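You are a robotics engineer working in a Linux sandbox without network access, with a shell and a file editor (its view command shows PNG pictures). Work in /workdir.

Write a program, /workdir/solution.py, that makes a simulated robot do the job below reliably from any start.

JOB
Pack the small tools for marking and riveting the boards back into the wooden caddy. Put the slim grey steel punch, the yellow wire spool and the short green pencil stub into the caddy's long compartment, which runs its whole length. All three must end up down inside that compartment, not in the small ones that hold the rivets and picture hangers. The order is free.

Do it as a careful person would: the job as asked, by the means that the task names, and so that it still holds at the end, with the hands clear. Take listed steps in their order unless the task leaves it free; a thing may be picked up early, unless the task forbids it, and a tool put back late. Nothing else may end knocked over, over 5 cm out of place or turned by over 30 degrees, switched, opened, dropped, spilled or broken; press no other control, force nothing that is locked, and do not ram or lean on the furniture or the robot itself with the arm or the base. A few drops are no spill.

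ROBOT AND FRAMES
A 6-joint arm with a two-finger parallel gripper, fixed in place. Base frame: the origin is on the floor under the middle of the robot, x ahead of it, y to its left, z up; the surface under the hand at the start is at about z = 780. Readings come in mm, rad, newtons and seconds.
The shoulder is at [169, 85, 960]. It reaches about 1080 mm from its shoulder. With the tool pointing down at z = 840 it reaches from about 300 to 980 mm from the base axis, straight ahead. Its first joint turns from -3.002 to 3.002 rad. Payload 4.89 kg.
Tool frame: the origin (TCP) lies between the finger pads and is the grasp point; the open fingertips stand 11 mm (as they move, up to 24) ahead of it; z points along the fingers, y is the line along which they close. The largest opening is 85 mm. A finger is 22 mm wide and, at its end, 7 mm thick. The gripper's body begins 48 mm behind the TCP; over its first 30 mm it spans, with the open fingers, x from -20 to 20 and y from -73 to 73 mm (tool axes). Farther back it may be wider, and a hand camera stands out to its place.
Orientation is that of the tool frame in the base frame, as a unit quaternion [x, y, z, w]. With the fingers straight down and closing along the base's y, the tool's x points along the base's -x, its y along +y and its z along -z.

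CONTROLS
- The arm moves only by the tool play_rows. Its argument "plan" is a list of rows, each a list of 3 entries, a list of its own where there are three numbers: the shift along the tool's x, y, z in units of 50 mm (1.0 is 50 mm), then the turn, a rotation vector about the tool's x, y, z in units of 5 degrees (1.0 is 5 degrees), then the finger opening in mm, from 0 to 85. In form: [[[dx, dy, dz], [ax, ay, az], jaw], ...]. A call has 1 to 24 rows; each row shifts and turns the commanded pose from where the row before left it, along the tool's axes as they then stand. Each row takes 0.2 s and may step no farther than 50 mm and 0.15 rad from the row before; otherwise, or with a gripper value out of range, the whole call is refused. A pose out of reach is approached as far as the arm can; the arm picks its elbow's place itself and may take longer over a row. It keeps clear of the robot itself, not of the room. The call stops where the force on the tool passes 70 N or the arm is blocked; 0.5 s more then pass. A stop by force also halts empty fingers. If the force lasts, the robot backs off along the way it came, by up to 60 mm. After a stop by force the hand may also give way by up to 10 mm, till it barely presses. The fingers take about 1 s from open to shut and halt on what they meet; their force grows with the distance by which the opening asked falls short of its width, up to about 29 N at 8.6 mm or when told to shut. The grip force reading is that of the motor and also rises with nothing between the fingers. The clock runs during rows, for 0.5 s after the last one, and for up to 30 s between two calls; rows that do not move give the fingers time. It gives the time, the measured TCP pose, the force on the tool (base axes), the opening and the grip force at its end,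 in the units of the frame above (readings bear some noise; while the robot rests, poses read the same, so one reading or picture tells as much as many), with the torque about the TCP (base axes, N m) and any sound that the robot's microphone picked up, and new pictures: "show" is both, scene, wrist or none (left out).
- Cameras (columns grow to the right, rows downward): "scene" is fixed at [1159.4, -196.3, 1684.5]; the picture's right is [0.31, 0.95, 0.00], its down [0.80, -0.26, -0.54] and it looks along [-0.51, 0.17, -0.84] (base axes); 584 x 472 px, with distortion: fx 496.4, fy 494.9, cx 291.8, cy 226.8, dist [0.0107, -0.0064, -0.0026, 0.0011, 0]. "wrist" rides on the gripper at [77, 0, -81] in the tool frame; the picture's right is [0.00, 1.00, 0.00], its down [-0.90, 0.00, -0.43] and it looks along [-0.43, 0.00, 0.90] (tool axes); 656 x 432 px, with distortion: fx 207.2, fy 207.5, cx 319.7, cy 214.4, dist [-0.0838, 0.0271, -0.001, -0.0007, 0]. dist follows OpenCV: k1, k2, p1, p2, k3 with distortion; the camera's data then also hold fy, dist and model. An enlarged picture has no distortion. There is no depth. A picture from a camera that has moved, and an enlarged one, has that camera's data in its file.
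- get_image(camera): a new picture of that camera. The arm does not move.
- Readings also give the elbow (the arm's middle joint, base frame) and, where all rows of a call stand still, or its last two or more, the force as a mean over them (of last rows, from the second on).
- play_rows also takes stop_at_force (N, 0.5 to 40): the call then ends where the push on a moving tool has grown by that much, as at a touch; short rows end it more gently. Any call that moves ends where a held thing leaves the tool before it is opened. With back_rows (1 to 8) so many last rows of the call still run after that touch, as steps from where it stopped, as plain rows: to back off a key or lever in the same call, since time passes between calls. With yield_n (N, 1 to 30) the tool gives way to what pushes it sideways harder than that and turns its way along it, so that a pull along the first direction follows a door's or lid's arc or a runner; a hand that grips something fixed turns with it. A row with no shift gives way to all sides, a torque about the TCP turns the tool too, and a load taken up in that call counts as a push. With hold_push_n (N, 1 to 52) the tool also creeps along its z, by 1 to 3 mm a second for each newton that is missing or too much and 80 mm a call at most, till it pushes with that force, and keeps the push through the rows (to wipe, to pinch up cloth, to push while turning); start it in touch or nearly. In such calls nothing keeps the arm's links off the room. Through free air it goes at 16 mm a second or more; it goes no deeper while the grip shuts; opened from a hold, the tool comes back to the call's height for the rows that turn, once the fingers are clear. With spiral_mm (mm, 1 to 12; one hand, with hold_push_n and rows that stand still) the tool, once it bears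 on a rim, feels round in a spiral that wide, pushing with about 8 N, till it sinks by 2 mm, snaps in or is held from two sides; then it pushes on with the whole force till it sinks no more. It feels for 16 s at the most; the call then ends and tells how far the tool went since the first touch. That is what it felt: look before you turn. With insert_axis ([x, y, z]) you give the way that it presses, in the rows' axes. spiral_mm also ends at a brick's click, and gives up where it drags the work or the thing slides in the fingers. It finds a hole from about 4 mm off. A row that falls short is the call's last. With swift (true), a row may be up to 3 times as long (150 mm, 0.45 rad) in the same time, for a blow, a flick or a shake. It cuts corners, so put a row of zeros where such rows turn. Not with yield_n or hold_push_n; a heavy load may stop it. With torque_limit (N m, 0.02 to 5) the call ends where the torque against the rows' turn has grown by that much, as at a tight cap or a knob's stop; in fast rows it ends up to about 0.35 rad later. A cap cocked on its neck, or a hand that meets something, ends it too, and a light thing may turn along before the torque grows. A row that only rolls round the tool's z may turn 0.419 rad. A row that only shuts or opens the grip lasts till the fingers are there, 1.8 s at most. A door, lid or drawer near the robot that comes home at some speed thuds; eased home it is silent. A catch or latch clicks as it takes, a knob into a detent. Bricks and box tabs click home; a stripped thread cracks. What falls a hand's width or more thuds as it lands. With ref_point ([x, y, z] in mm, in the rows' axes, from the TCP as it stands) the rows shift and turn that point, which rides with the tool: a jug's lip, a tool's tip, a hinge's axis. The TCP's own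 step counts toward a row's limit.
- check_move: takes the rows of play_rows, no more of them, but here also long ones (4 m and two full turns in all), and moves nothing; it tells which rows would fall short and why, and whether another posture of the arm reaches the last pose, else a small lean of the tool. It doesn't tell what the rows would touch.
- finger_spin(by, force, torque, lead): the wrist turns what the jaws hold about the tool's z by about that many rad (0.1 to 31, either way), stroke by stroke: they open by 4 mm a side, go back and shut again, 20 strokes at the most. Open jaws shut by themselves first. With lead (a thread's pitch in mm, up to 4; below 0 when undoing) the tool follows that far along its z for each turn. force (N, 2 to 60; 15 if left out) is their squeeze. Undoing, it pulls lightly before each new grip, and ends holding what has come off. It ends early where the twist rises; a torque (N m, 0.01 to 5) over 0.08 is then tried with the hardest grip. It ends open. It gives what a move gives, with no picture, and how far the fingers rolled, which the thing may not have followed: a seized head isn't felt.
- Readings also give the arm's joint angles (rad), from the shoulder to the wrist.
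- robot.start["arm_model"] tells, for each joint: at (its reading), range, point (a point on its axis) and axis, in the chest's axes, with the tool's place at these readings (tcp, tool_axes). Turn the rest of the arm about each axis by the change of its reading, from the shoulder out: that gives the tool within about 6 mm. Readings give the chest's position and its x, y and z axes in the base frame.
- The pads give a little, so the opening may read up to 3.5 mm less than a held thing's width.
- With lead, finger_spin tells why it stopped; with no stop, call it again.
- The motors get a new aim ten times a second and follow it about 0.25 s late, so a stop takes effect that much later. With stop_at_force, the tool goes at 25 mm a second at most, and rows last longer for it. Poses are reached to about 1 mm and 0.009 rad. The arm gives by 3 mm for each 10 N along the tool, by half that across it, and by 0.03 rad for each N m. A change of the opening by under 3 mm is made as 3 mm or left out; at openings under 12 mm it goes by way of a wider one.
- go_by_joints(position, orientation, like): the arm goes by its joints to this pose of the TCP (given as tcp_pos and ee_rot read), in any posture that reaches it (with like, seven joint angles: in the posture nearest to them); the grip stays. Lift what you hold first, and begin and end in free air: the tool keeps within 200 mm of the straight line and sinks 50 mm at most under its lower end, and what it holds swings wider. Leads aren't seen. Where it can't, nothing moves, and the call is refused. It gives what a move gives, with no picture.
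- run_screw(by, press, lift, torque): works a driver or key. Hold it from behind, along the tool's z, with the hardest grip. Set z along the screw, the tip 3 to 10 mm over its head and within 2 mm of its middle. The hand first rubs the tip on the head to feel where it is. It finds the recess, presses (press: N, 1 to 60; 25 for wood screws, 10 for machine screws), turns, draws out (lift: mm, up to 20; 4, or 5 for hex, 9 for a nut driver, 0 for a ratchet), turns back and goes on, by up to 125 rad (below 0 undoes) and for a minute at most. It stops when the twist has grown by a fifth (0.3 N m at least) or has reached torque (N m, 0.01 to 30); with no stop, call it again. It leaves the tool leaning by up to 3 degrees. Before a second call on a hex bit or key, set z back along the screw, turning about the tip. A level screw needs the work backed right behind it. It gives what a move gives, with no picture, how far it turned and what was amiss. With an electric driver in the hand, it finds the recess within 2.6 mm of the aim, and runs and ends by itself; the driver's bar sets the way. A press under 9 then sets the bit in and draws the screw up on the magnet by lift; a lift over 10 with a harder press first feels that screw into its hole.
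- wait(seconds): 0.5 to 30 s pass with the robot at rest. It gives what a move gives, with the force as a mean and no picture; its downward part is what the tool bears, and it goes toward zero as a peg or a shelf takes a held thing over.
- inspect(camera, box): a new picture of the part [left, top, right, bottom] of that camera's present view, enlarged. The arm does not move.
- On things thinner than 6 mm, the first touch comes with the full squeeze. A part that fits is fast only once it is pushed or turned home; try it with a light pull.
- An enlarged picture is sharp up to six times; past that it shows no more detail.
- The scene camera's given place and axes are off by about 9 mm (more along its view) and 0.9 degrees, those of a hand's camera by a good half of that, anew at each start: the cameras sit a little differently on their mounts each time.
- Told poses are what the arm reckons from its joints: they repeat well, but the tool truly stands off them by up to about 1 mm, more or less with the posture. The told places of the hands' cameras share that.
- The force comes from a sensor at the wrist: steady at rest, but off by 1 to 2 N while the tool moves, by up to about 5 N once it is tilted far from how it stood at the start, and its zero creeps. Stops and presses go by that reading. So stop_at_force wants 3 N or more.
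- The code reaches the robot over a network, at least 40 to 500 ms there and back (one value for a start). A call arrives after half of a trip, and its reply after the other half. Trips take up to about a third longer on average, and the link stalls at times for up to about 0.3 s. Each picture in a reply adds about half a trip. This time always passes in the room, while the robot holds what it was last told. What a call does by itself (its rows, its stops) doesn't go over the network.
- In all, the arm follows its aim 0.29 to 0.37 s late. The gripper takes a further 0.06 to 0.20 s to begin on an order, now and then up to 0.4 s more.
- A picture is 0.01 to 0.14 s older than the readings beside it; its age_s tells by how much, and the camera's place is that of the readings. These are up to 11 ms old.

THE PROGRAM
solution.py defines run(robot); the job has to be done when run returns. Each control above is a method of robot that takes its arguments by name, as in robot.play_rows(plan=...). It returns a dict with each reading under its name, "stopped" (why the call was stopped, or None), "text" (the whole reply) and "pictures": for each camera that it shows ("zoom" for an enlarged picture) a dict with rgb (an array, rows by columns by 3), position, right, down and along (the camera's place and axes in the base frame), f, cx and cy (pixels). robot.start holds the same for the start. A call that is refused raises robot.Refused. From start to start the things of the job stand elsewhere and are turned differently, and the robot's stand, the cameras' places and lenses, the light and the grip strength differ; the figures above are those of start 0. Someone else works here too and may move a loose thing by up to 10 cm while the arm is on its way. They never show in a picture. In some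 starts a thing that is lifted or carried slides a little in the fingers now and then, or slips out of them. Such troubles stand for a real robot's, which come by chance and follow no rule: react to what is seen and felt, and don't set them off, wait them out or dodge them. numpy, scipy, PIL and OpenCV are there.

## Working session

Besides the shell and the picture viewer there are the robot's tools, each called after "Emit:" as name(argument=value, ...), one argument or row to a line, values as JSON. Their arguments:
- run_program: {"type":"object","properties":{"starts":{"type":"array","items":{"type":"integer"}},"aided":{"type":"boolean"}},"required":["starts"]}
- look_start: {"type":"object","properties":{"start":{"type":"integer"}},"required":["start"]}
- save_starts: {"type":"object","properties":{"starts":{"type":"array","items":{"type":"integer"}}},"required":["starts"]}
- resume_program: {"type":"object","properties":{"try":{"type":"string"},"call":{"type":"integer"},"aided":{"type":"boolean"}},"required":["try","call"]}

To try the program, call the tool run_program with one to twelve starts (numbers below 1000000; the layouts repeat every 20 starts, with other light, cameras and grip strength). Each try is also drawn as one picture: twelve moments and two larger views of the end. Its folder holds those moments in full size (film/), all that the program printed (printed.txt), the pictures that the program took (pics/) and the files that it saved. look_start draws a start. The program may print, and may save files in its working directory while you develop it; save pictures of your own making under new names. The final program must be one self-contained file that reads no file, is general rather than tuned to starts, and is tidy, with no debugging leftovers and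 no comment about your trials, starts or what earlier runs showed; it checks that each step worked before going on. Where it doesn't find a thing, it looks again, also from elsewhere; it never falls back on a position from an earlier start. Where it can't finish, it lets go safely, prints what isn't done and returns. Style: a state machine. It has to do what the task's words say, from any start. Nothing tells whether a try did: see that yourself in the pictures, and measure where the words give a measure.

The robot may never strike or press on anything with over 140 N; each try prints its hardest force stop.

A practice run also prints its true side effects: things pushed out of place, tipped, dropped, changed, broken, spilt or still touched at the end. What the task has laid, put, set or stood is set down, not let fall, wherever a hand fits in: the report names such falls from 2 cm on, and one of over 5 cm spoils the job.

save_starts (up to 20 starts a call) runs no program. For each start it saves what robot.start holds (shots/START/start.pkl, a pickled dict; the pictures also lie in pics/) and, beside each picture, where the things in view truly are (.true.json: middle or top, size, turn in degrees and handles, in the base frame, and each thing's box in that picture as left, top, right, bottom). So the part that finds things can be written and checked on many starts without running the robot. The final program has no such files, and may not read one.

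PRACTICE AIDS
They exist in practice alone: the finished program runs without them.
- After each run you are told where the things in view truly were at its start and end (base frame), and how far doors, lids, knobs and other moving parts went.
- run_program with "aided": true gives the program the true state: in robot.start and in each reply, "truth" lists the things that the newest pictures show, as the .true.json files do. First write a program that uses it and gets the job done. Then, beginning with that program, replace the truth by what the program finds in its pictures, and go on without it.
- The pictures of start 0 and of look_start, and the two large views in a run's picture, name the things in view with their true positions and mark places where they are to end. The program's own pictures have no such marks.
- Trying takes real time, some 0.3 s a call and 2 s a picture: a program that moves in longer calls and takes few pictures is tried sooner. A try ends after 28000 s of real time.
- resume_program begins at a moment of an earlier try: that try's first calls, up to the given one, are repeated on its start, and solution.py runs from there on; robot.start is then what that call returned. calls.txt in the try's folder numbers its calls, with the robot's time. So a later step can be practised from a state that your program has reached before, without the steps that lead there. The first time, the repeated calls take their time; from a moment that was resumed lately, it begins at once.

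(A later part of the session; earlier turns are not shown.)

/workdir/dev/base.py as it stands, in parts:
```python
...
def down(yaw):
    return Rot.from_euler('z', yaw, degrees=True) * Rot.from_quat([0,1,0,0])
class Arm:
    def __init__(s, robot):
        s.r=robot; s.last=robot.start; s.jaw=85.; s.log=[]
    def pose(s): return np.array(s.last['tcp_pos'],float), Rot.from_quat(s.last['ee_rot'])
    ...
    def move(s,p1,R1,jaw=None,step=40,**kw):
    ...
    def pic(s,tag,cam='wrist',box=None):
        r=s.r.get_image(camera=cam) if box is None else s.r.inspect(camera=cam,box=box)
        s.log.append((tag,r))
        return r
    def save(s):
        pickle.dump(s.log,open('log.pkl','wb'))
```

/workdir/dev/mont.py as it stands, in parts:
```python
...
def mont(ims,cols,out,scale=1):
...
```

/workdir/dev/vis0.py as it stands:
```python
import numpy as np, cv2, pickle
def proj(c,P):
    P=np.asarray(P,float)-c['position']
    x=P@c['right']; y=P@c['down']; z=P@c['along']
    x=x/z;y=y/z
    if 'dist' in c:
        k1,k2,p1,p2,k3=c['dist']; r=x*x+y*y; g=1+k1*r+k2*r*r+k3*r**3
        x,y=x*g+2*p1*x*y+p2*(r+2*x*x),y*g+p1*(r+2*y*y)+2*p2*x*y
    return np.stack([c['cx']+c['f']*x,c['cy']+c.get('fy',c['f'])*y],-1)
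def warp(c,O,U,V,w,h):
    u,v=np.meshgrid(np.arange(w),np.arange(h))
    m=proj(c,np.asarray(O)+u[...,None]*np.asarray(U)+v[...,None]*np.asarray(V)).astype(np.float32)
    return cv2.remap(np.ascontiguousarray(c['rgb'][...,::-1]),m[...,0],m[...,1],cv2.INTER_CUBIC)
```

View /tmp/m.png

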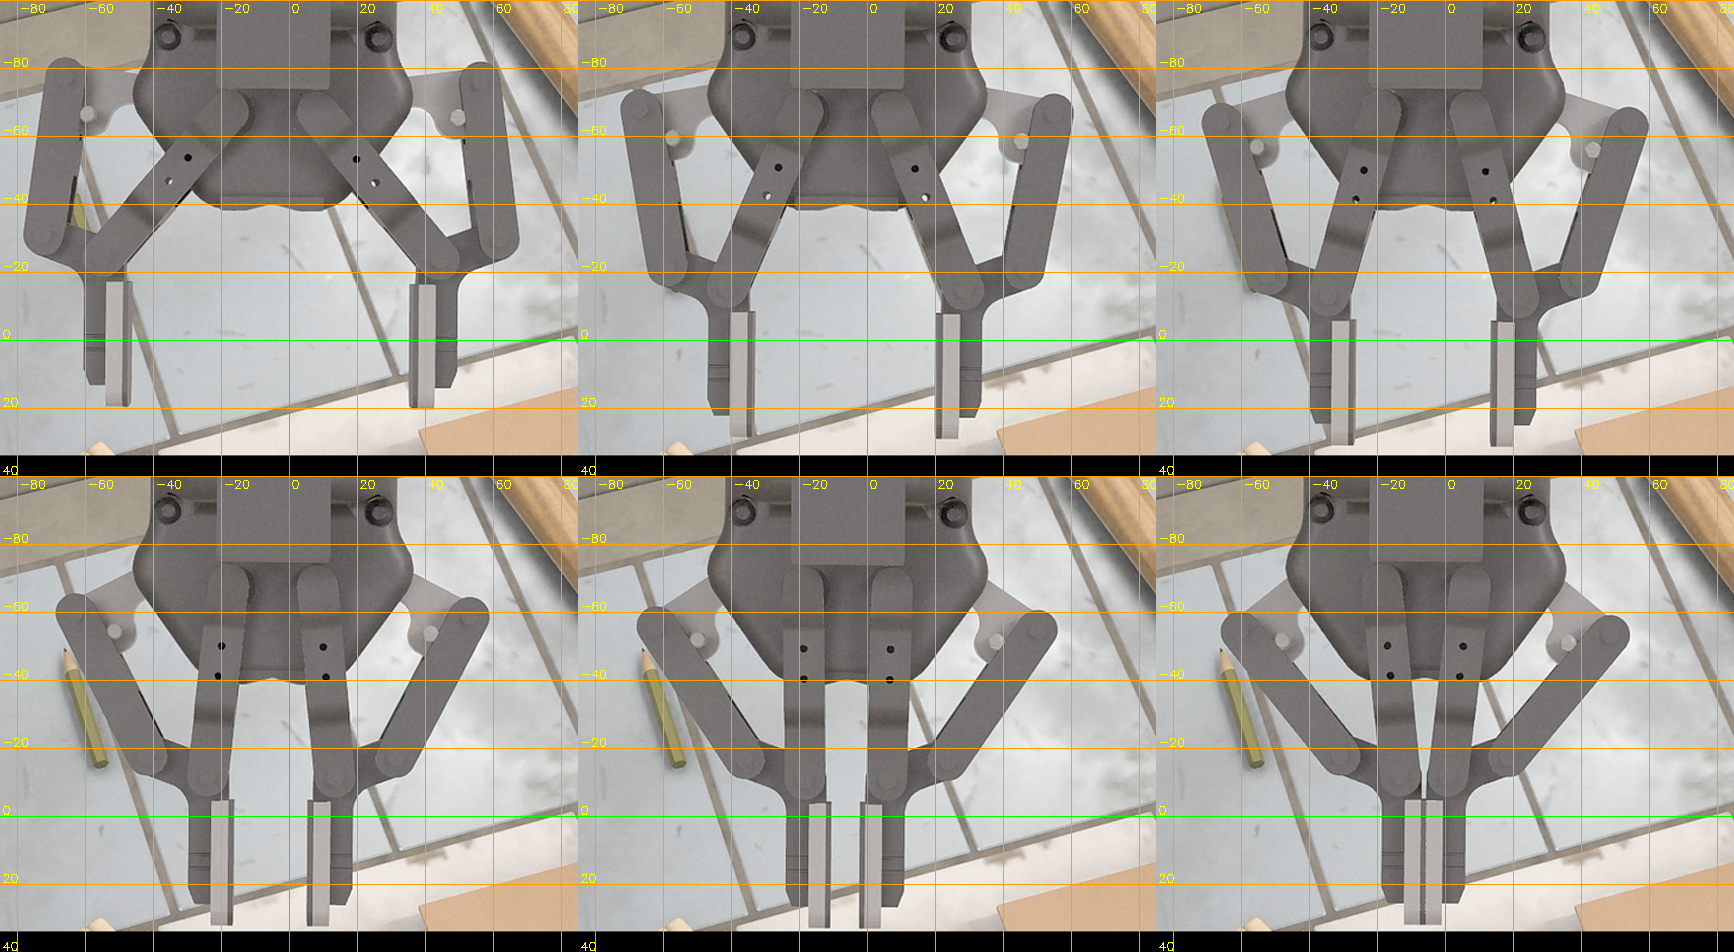

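```bash
cd /workdir && cat > dev/cal0.py <<'EOF'
import sys; sys.path.insert(0,'dev')
from vis0 import *; from mont import mont
from scipy.spatial.transform import Rotation as Rot
from scipy.optimize import least_squares
def fix(c,x):
    c=dict(c); A=np.c_[c['right'],c['down'],c['along']]
    u,_,vt=np.linalg.svd(A); A=u@vt
    c['position']=c['position']+A@x[:3]
    A=A@Rot.from_rotvec(x[3:6]).as_matrix()
    c['right'],c['down'],c['along']=A.T
    return c
def ray(c,uv):
    uv=np.asarray(uv,float)
    return ((uv[...,:1]-c['cx'])/c['f'])*c['right']+((uv[...,1:]-c['cy'])/c['f'])*c['down']+c['along']
def hit(c,uv,z):
    d=ray(c,uv); return c['position']+d*((z-c['position'][2])/d[...,2:])
def calib(cs,centre,verbose=True):
    x=np.zeros(6); s=0.7; n=520
    O=np.array([centre[0]-n*s/2,centre[1]-n*s/2,780]);U=np.array([0,s,0]);V=np.array([s,0,0])
    for it,win in enumerate((28,6)):
        fs=[fix(c,x) for c in cs]; G=[];M=[]
        for f in fs:
            im=warp(f,O,U,V,n,n); g=np.log(cv2.cvtColor(im,cv2.COLOR_BGR2GRAY).astype(np.float32)+10)
            m=cv2.erode((im.max(-1)>0).astype(np.uint8),np.ones((45,45)),borderValue=0)
            G.append(cv2.GaussianBlur(g,(0,0),1)-cv2.GaussianBlur(g,(0,0),6));M.append(m)
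        obs=[]
        for i in range(len(cs)):
            for j in range(i+1,len(cs)):
                m=M[i]&M[j]; m[:50]=m[-50:]=0; m[:,:50]=m[:,-50:]=0
                pts=cv2.goodFeaturesToTrack(G[i],150,0.002,12,mask=m,blockSize=9)
                A=[];B=[]
                for u,v in pts.reshape(-1,2).astype(int):
                    r=13
                    sc=cv2.matchTemplate(G[j][v-r-win:v+r+win+1,u-r-win:u+r+win+1],G[i][v-r:v+r+1,u-r:u+r+1],cv2.TM_CCOEFF_NORMED)
                    b,a=np.unravel_index(sc.argmax(),sc.shape)
                    if sc[b,a]<0.75 or min(a,b)==0 or max(a,b)==2*win: continue
                    da=.5*(sc[b,a-1]-sc[b,a+1])/(sc[b,a-1]-2*sc[b,a]+sc[b,a+1]); db=.5*(sc[b-1,a]-sc[b+1,a])/(sc[b-1,a]-2*sc[b,a]+sc[b+1,a])
                    A.append(O+u*U+v*V);B.append(O+(u+a+da-win)*U+(v+b+db-win)*V)
                if A: obs.append((i,j,proj(fs[i],A),proj(fs[j],B)))
        def res(x):
            fs=[fix(c,x) for c in cs]
            return np.concatenate([(hit(fs[i],a,780)-hit(fs[j],b,780))[:,:2].ravel() for i,j,a,b in obs]+[x[:3]/5,x[3:6]/.01])
        for sc in (4,1.5,.6):
            x=least_squares(res,x,loss='cauchy',f_scale=sc,x_scale=[1,1,1,.005,.005,.005]).x
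        r=res(x)[:-6].reshape(-1,2); d=np.hypot(*r.T)
        if verbose: print(len(d),(d<1).sum(),np.median(d).round(2),x[:3].round(2),np.degrees(x[3:]).round(2))
    return x
if __name__=='__main__':
    L=dict(pickle.load(open('runs/004_start0/log.pkl','rb')))
    cs=[L[f'cal{k}']['pictures']['zoom'] for k in range(4)]
    x=calib(cs,(620,0)); 
    calib(cs[:3],(620,0)); calib([cs[0],cs[2]],(620,0))
    cad=[L[f'cad{k}']['pictures']['zoom'] for k in range(8)]
    x2=calib(cad,(830,-173))
    np.save('/tmp/x0.npy',x)
    ex=np.array([np.cos(np.radians(-66)),np.sin(np.radians(-66)),0]); ey=np.array([-ex[1],ex[0],0])
    for k,c in enumerate(cad): print(k,((fix(c,x)['position']-[849,-216,787])@np.c_[ex,ey,[0,0,1]]).round())
    mont([fix(c,x)['rgb'][...,::-1] for c in cad[:6]],3,'/tmp/m.png',0.9)
EOF
time python3 dev/cal0.py
```

```text
422 284 0.43 [-1.16  3.15 -0.71] [-0.2  -0.33 -0.12]
401 291 0.35 [-0.92  3.05 -1.1 ] [-0.26 -0.39 -0.11]
172 133 0.34 [-0.92  2.49  0.67] [-0.21 -0.39 -0.09]
177 136 0.37 [-0.93  2.47  0.69] [-0.21 -0.41 -0.04]
67 67 0.02 [  0.87 -89.8  227.44] [-0.    0.01  0.  ]Traceback (most recent call last):
  File "/workdir/dev/cal0.py", line 52, in <module>
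    calib(cs[:3],(620,0)); calib([cs[0],cs[2]],(620,0))
                           ~~~~~^^^^^^^^^^^^^^^^^^^^^^^
  File "/workdir/dev/cal0.py", line 32, in calib
    for u,v in pts.reshape(-1,2).astype(int):
               ^^^^^^^^^^^
AttributeError: 'NoneType' object has no attribute 'reshape'

real	0m1.421s
user	0m1.314s
sys	0m0.222s
```

View /tmp/m.png

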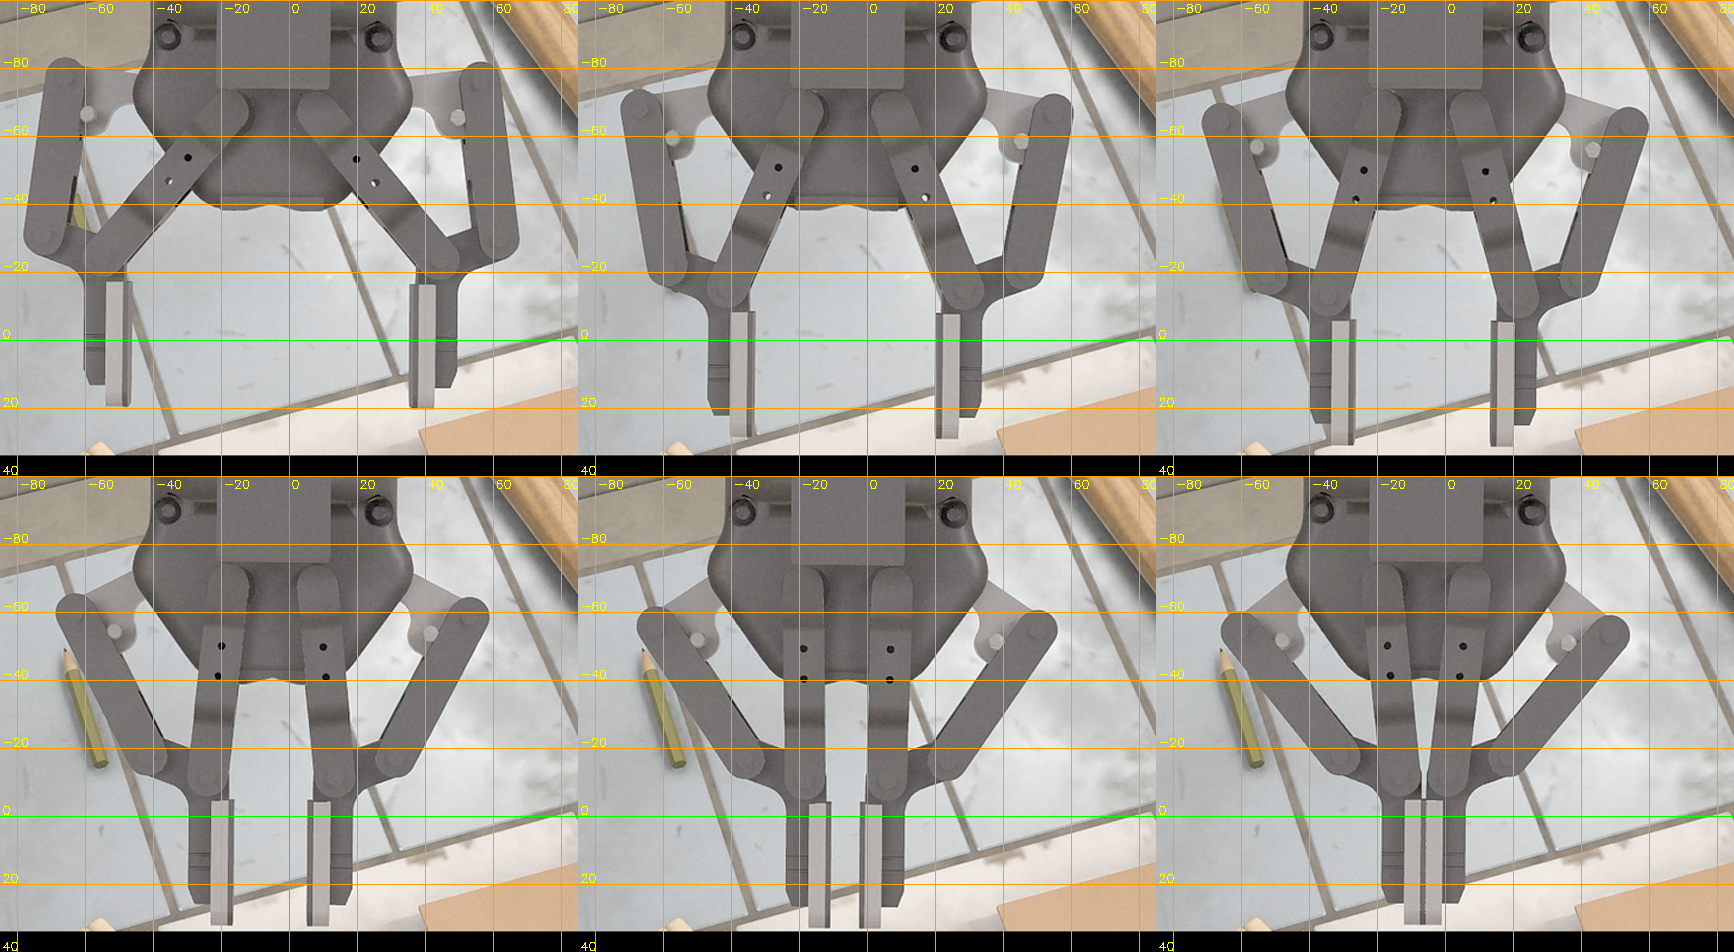

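```bash
cd /workdir && cat > dev/meas.py <<'EOF'
import sys; sys.path.insert(0,'dev')
from cal0 import *
L=dict(pickle.load(open('runs/004_start0/log.pkl','rb')))
cs=[L[f'cal{k}']['pictures']['zoom'] for k in range(4)]
x=calib(cs,(620,0))
cad=[fix(L[f'cad{k}']['pictures']['zoom'],x) for k in range(8)]
ex=np.array([np.cos(np.radians(-66)),np.sin(np.radians(-66)),0]); ey=np.array([-ex[1],ex[0],0])
C=np.array([849,-216,787.]); ez=np.array([0,0,1.])
if __name__=='__main__':
    for k,c in enumerate(cad): print(k,((c['position']-C)@np.c_[ex,ey,ez]).round())
    mont([c['rgb'][...,::-1] for c in cad[:6]],2,'/tmp/m.png',1)
EOF
time python3 dev/meas.py
```

```text
422 284 0.43 [-1.16  3.15 -0.71] [-0.2  -0.33 -0.12]
401 291 0.35 [-0.92  3.05 -1.1 ] [-0.26 -0.39 -0.11]
0 [-47. -30. 247.]
1 [  32. -110.  247.]
2 [-140.  -54.  226.]
3 [-44.  -1. 227.]
4 [-48.  54. 226.]
5 [-137.   -5.  228.]
6 [-46.   4. 245.]
7 [ 38. -15. 246.]
real	0m0.931s
user	0m0.985s
sys	0m0.132s
```

View /tmp/m.png

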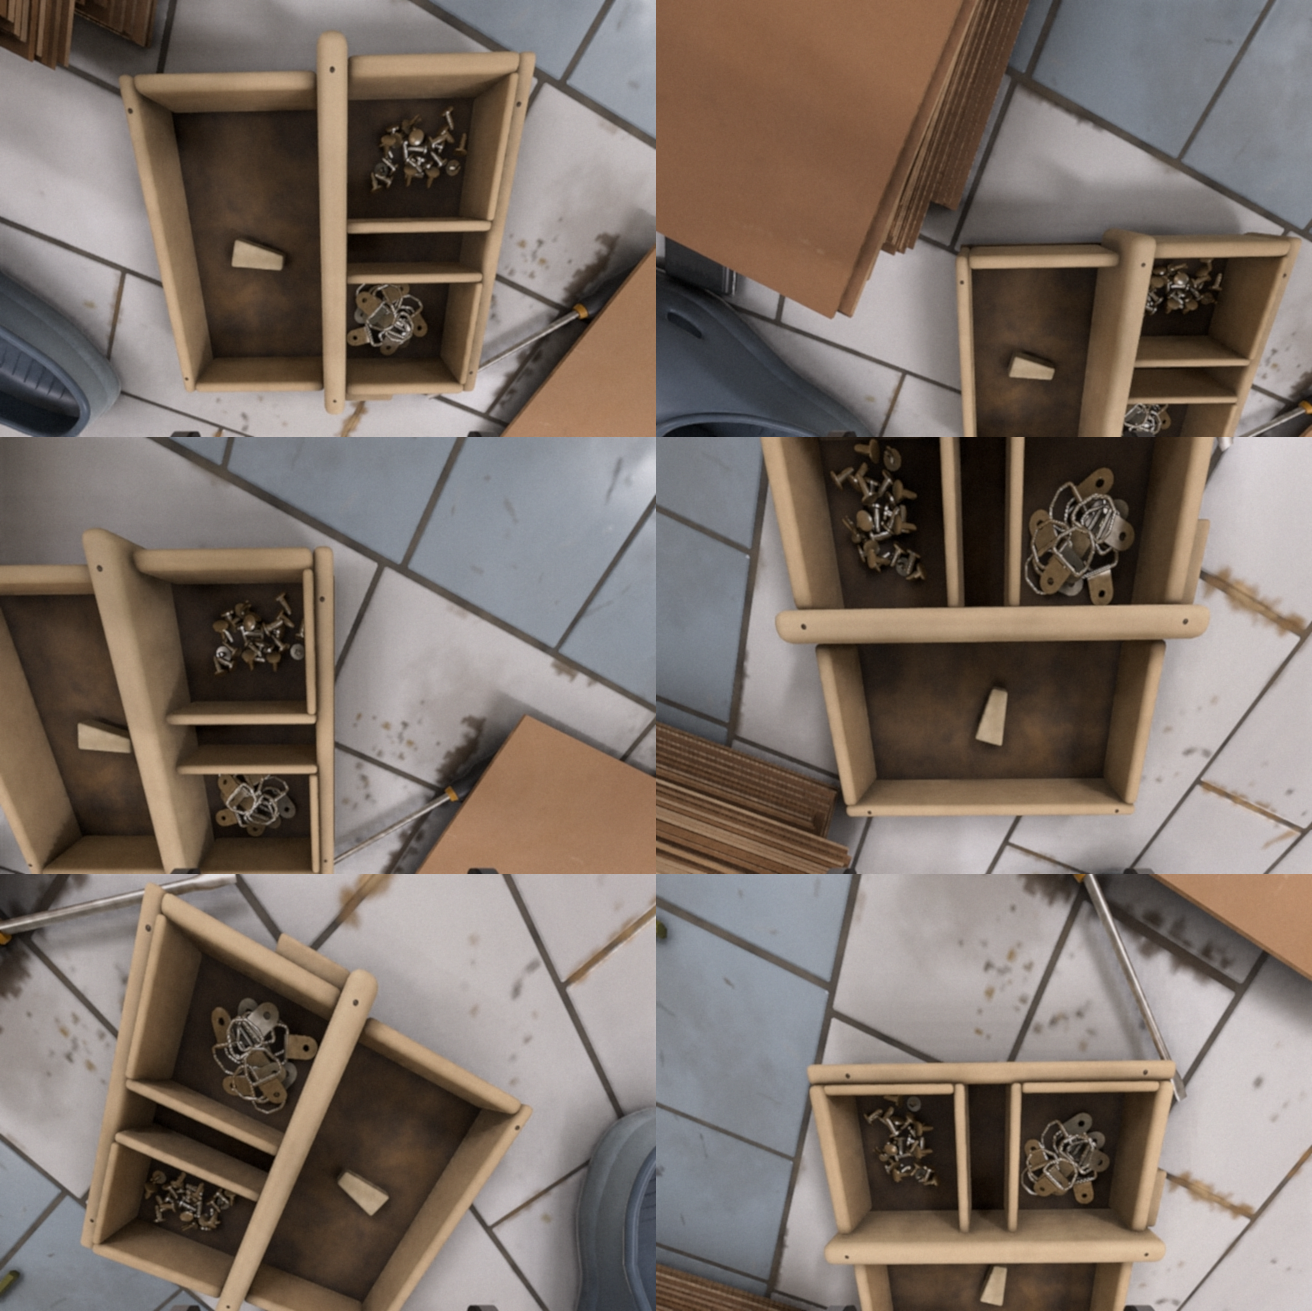

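```bash
cd /workdir && cat > dev/meas2.py <<'EOF'
import sys; sys.path.insert(0,'dev')
from meas import *
def tri(obs):
    A=np.zeros((3,3));b=np.zeros(3)
    for k,uv in obs.items():
        d=ray(cad[k],uv); d/=np.linalg.norm(d); M=np.eye(3)-np.outer(d,d); A+=M; b+=M@cad[k]['position']
    P=np.linalg.solve(A,b)
    return ((P-C)@np.c_[ex,ey,ez]).round(1),[np.linalg.norm(proj(cad[k],P)-uv).round(1) for k,uv in obs.items()]
for n,o in dict(out1={0:(130,111),1:(305,282),3:(213,376)},out2={0:(188,380),2:(31,429),3:(461,374),4:(517,254)},
  h1={0:(332,69),1:(483,265),2:(100,131),3:(148,190),4:(227,432),5:(191,383)},h2={0:(335,401),3:(530,185),4:(357,128),5:(491,380)},
  f1={0:(519,104),1:(628,269),2:(322,162),4:(91,347),5:(191,202)},f2={0:(473,372),4:(148,54),5:(487,199)},
  floorA={0:(173,113),3:(221,343)},floorB={0:(213,357),3:(448,341),2:(80,400)},wedge={0:(233,239),1:(358,356),2:(80,287),3:(321,305),4:(388,322)}).items(): print(n,*tri(o))
k=3.2; ims=[]
for c,h in ((cad[6],45),(cad[6],0),(cad[7],45),(cad[7],0)):
    O=C-ex*155-ey*105+ez*h
    im=warp(c,O,ey/k,ex/k,int(210*k),int(215*k))
    for g in range(-100,101,20):
        cv2.line(im,(int((g+105)*k),0),(int((g+105)*k),999),(0,160,255),1); cv2.putText(im,str(g),(int((g+105)*k)+2,12),0,.4,(0,255,255))
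    for g in range(-140,61,20):
        cv2.line(im,(0,int((g+155)*k)),(999,int((g+155)*k)),(0,160,255),1); cv2.putText(im,str(g),(2,int((g+155)*k)-2),0,.4,(0,255,255))
    ims.append(im)
mont(ims,2,'/tmp/m.png')
EOF
time python3 dev/meas2.py
```

```text
422 284 0.43 [-1.16  3.15 -0.71] [-0.2  -0.33 -0.12]
401 291 0.35 [-0.92  3.05 -1.1 ] [-0.26 -0.39 -0.11]
out1 [ 46.6 -67.7  45.4] [np.float64(1.0), np.float64(0.6), np.float64(0.5)]
out2 [43.5 72.5 47.2] [np.float64(0.7), np.float64(0.8), np.float64(0.7), np.float64(0.9)]
h1 [-47.3 -78.9  57.3] [np.float64(0.8), np.float64(1.9), np.float64(0.6), np.float64(0.4), np.float64(1.4), np.float64(0.5)]
h2 [-49.4  82.3  57.4] [np.float64(0.9), np.float64(0.1), np.float64(1.7), np.float64(0.9)]
f1 [-135.9  -71.    39. ] [np.float64(2.4), np.float64(4.4), np.float64(3.7), np.float64(1.3), np.float64(1.5)]
f2 [-137.2   69.9   41.4] [np.float64(1.7), np.float64(1.8), np.float64(1.1)]
floorA [ 41.3 -73.5   6.3] [np.float64(0.9), np.float64(0.7)]
floorB [39.7 75.6  6.5] [np.float64(1.3), np.float64(1.3), np.float64(0.4)]
wedge [16.5 -3.2  1.3] [np.float64(6.1), np.float64(6.8), np.float64(4.7), np.float64(6.0), np.float64(14.8)]
real	0m1.085s
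user	0m1.125s
sys	0m0.115s
```

View /tmp/m.png

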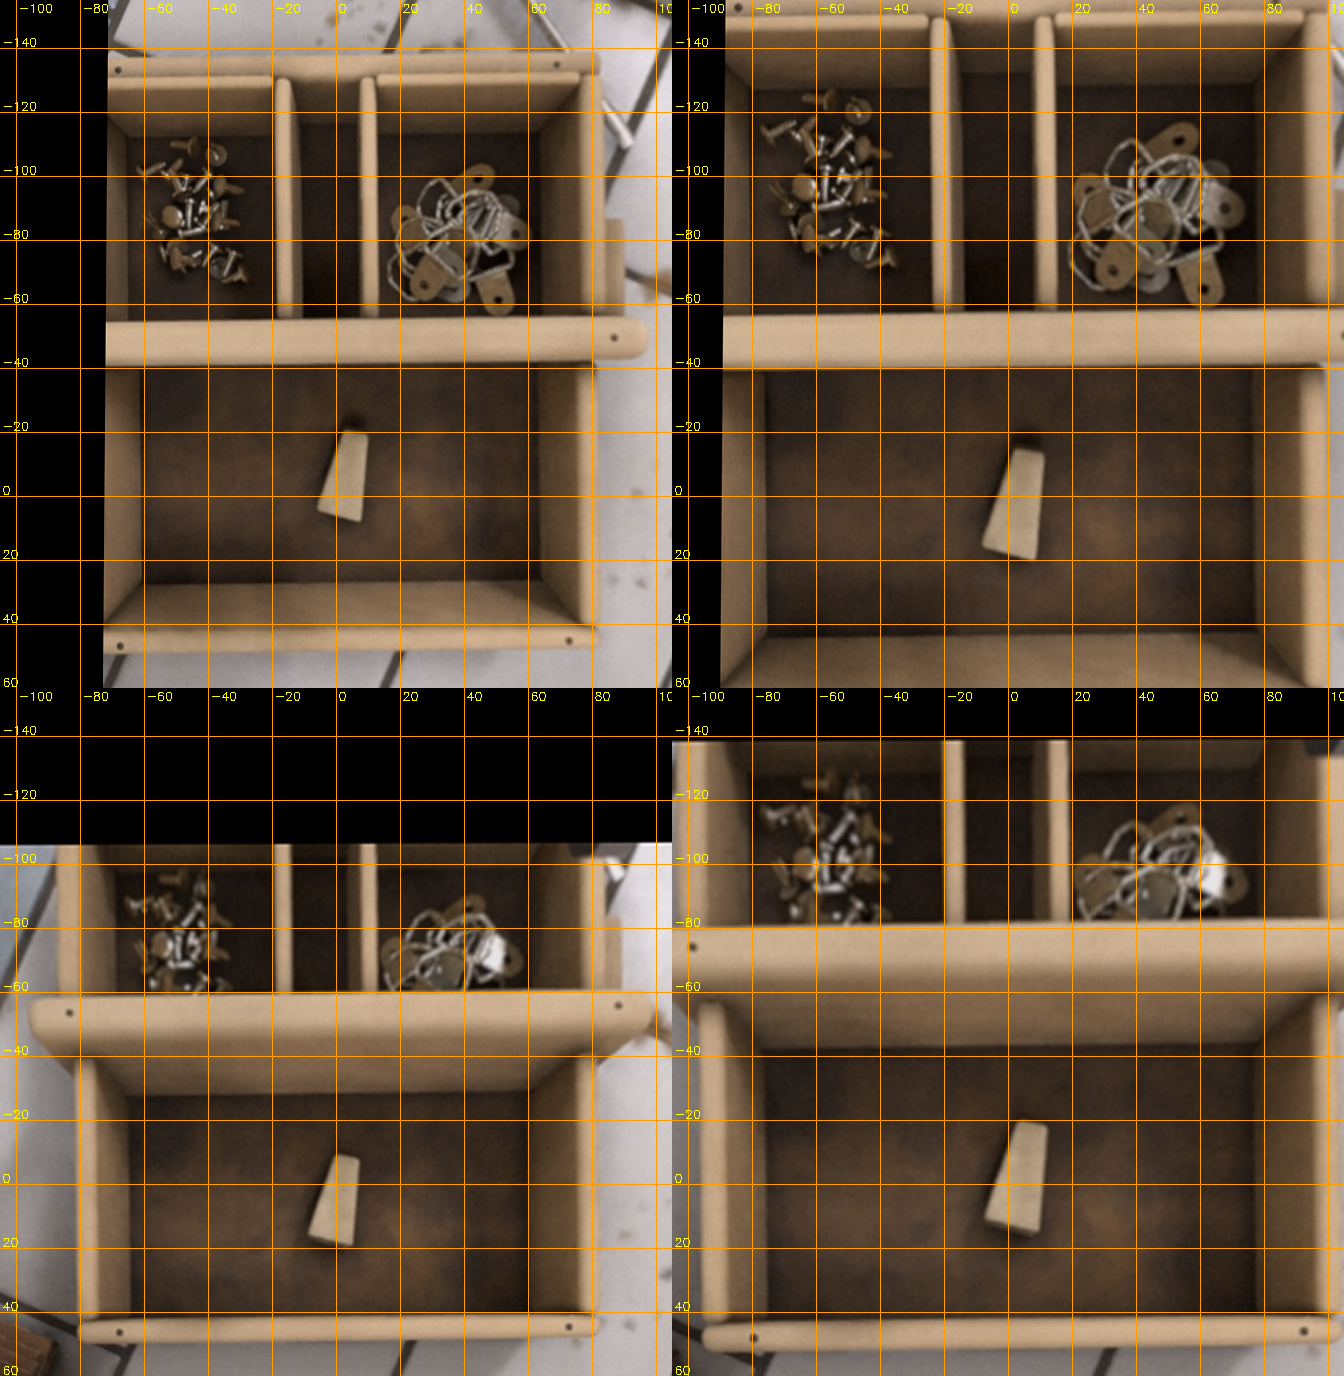

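```bash
cd /workdir && sed -i 's/^        print(.move.*$/        if s.verbose: print("move",p,np.round(p-p1,1),s.last["stopped"],s.last["contact_force"],s.last["gripper_width"])/; s/s.log=\[\]/s.log=[]; s.verbose=False/' dev/base.py && cat dev/base.py > solution.py; cat >> solution.py <<'EOF'
def run(robot):
    a=Arm(robot)
    s=robot.start['pictures']['scene']
    R=Rot.from_matrix(np.c_[s['right'],np.cross(s['down'],s['right']),s['down']])
    p=s['position']+s['along']*700+s['down']*80
    a.move([650,-100,1080],down(0))
    a.move(p,R,jaw=10);a.move(p,R,jaw=10)
    a.pic('side','scene',box=[192,120,392,320])
    a.move([650,-100,1000],down(0),jaw=10)
    ex=np.array([np.cos(np.radians(-66)),np.sin(np.radians(-66)),0]); ey=np.array([-ex[1],ex[0],0])
    C=np.array([849,-216,0.]); ez=np.array([0,0,1.])
    def touch(name,xy,R,z0,z1,jaw):
        a.move([*xy[:2],900],R,jaw=jaw); a.move([*xy[:2],z0],R)
        a.move([*xy[:2],z1],R,step=2,stop_at_force=4)
        l=a.last; print(name,np.round((np.array(l['tcp_pos'])-C)@np.c_[ex,ey,ez],1),l['stopped'],l['contact_force'],l['gripper_width'])
        a.move([*xy[:2],900],R)
    for j in (10,25,55): touch(f'floor{j}',[600,-160],down(0),815,795,j)
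    touch('white',[720,-60],down(0),815,795,10)
    touch('cfloor',C-ey*35,down(-66),830,800,10)
    touch('wedge',C,down(-66),835,800,3)
    touch('endwall',C-ey*78,down(24),870,830,3)
    touch('outwall',C+ex*45,down(-66),870,830,3)
    for u in (0,8,14):
        touch(f'across{u}',C-ey*40+ex*u,down(24),850,806,15)
        a.move([*(C+ey*70)[:2],900],down(24)); a.pic(f'after{u}',box=[140,10,500,250])
    a.save()
EOF
```

```text
(no output)
```

Emit:
run_program(
  starts=[0],
  aided=true,
)

```text
start 0: the program ran to its end; ended at 103 s after 55 calls; force stops 0; side effects: none; picture: runs/005_start0/film.png
truly, at the start (base frame, mm): nail punch middle [676.0, 354.0, 785.0], turned -117.0 degrees; caddy tool compartment top [849.0, -216.0, 787.0], turned -66.0 degrees; wire spool middle [553.0, 23.0, 788.0], turned -115.0 degrees; pencil stub middle [581.0, -100.0, 783.0], turned -90.0 degrees; blank board middle [652.0, -539.0, 873.0], turned -94.0 degrees; blank board middle [671.0, -541.0, 885.0], turned -93.0 degrees; punched board middle [689.0, -540.0, 897.0], turned -97.0 degrees; punched board middle [690.0, -537.0, 894.0], turned -96.0 degrees; blank board middle [671.0, -542.0, 882.0], turned -93.0 degrees; punched board middle [684.0, -541.0, 888.0], turned -93.0 degrees; blank board middle [673.0, -543.0, 879.0], turned -92.0 degrees; punched board middle [695.0, -539.0, 891.0], turned -95.0 degrees; blank board middle [678.0, -548.0, 852.0], turned -91.0 degrees; blank board middle [681.0, -547.0, 846.0], turned -92.0 degrees; blank board middle [683.0, -547.0, 844.0], turned -91.0 degrees; blank board middle [689.0, -546.0, 841.0], turned -91.0 degrees
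truly, at the end (base frame, mm): nail punch middle [676.0, 354.0, 785.0], turned -117.0 degrees; caddy tool compartment top [849.0, -216.0, 787.0], turned -66.0 degrees; wire spool middle [553.0, 23.0, 788.0], turned -115.0 degrees; wood offcut middle [849.0, -215.0, 793.0], turned -78.0 degrees; picture hanger middle [875.0, -130.0, 790.0], turned -137.0 degrees; wooden caddy middle [830.0, -173.0, 812.0], turned -66.0 degrees; picture hanger middle [850.0, -136.0, 794.0], turned 162.0 degrees; picture hanger ring middle [854.0, -122.0, 801.0], turned to 28.7 degrees (shut 0.0, open 100.0); picture hanger middle [854.0, -130.0, 796.0], turned -106.0 degrees; picture hanger ring middle [864.0, -119.0, 793.0], turned to 1.2 degrees (shut 0.0, open 100.0); picture hanger middle [853.0, -122.0, 796.0], turned 167.0 degrees; picture hanger middle [869.0, -109.0, 797.0], turned -89.0 degrees; picture hanger ring middle [848.0, -132.0, 793.0], turned to -7.6 degrees (shut 0.0, open 100.0); picture hanger middle [856.0, -122.0, 793.0], turned 156.0 degrees; picture hanger ring middle [868.0, -118.0, 789.0], turned to 16.1 degrees (shut 0.0, open 100.0); picture hanger ring middle [862.0, -108.0, 796.0], turned to 26.8 degrees (shut 0.0, open 100.0)
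truly, parts that move: picture hanger ring turns from 0 (shut) to 100 (open) degrees: 29.5 at the start, 29.5 to 29.5 on the way, 29.5 at the end; picture hanger ring turns from 0 (shut) to 100 (open) degrees: 26.7 at the start, 26.7 to 27.1 on the way, 27.1 at the end; picture hanger ring turns from 0 (shut) to 100 (open) degrees: 29.5 at the start, 29.1 to 29.5 on the way, 29.1 at the end; picture hanger ring turns from 0 (shut) to 100 (open) degrees: 29 at the start, 28.7 to 29 on the way, 28.7 at the end; picture hanger ring turns from 0 (shut) to 100 (open) degrees: 1.1 at the start, 1.1 to 1.2 on the way, 1.2 at the end; picture hanger ring turns from 0 (shut) to 100 (open) degrees: -7.5 at the start, -7.6 to -7.5 on the way, -7.6 at the end; picture hanger ring turns from 0 (shut) to 100 (open) degrees: 16.1 at the start, 16.1 to 16.1 on the way, 16.1 at the end; picture hanger ring turns from 0 (shut) to 100 (open) degrees: 26.8 at the start, 26.8 to 26.8 on the way, 26.8 at the end
floor10 [-153.3 -204.2  804.2] stopped in row 8: the force on the tool changed by as much as was asked; the commanded pose now lies on the row's line, as far along as the tool got [-0.3, 0.6, 1.4] 9.9
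floor25 [-152.7 -204.9  803.8] stopped in row 8: the force on the tool changed by as much as was asked; the commanded pose now lies on the row's line, as far along as the tool got [0.1, 0.2, 1.3] 24.8
floor55 [-152.1 -205.6  799.8] stopped in row 11: the force on the tool changed by as much as was asked; the commanded pose now lies on the row's line, as far along as the tool got [0.3, 0.6, 1.0] 55.1
white [-194.1  -55.   804. ] stopped in row 8: the force on the tool changed by as much as was asked; the commanded pose now lies on the row's line, as far along as the tool got [0.0, -0.4, 1.0] 10.5
cfloor [-1.000e-01 -3.490e+01  8.108e+02] stopped in row 13: the force on the tool changed by as much as was asked; the commanded pose now lies on the row's line, as far along as the tool got [0.4, 0.2, 0.9] 10.5
wedge [4.000e-01 7.000e-01 8.237e+02] stopped in row 9: the force on the tool changed by as much as was asked; the commanded pose now lies on the row's line, as far along as the tool got [-0.2, 0.0, 0.5] 2.0
endwall [  0.  -77.6 855.6] stopped in row 10: the force on the tool changed by as much as was asked; the commanded pose now lies on the row's line, as far along as the tool got [-0.3, 0.1, 1.0] 3.1
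outwall [4.550e+01 1.000e-01 8.558e+02] stopped in row 11: the force on the tool changed by as much as was asked; the commanded pose now lies on the row's line, as far along as the tool got [-0.2, -0.3, 0.9] 3.1
across0 [ 2.000e-01 -3.980e+01  8.142e+02] stopped in row 22: the force on the tool changed by as much as was asked; the commanded pose now lies on the row's line, as far along as the tool got [0.2, -1.0, 0.7] 15.3
across8 [  8.3 -39.9 811.6] stopped in row 22: the force on the tool changed by as much as was asked; the commanded pose now lies on the row's line, as far along as the tool got [0.0, 0.6, 0.6] 15.3
across14 [ 14.6 -40.8 815.1] stopped in row 21: the force on the tool changed by as much as was asked; the commanded pose now lies on the row's line, as far along as the tool got [0.0, 0.6, 1.1] 15.3
```

```bash
cd /workdir && python3 - <<'EOF'
import sys; sys.path.insert(0,'dev')
from vis0 import *; from mont import mont
L=dict(pickle.load(open('runs/005_start0/log.pkl','rb')))
s=pickle.load(open('shots/0/start.pkl','rb'))['pictures']['scene']
p=s['position']+s['along']*700+s['down']*80
X,Z=s['right'],s['down']
c=L['side']['pictures']['zoom']; k=3.2
O=p-X*(130+6)-Z*(220-8.5)
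im=warp(c,O,X/k,Z/k,int(260*k),int(260*k))
im=(255*(im/255.)**0.6).astype(np.uint8)
for g in range(-120,121,20):
    cv2.line(im,(int((g+130)*k),0),(int((g+130)*k),999),(0,255,0) if g==0 else (0,160,255),1);cv2.putText(im,str(g),(int((g+130)*k)+2,12),0,.4,(0,255,255))
for g in range(-220,41,20):
    cv2.line(im,(0,int((g+220)*k)),(999,int((g+220)*k)),(0,255,0) if g==0 else (0,160,255),1);cv2.putText(im,str(g),(2,int((g+220)*k)-2),0,.4,(0,255,255))
cv2.imwrite('/tmp/m.png',im)
EOF
```

```text
(no output)
```

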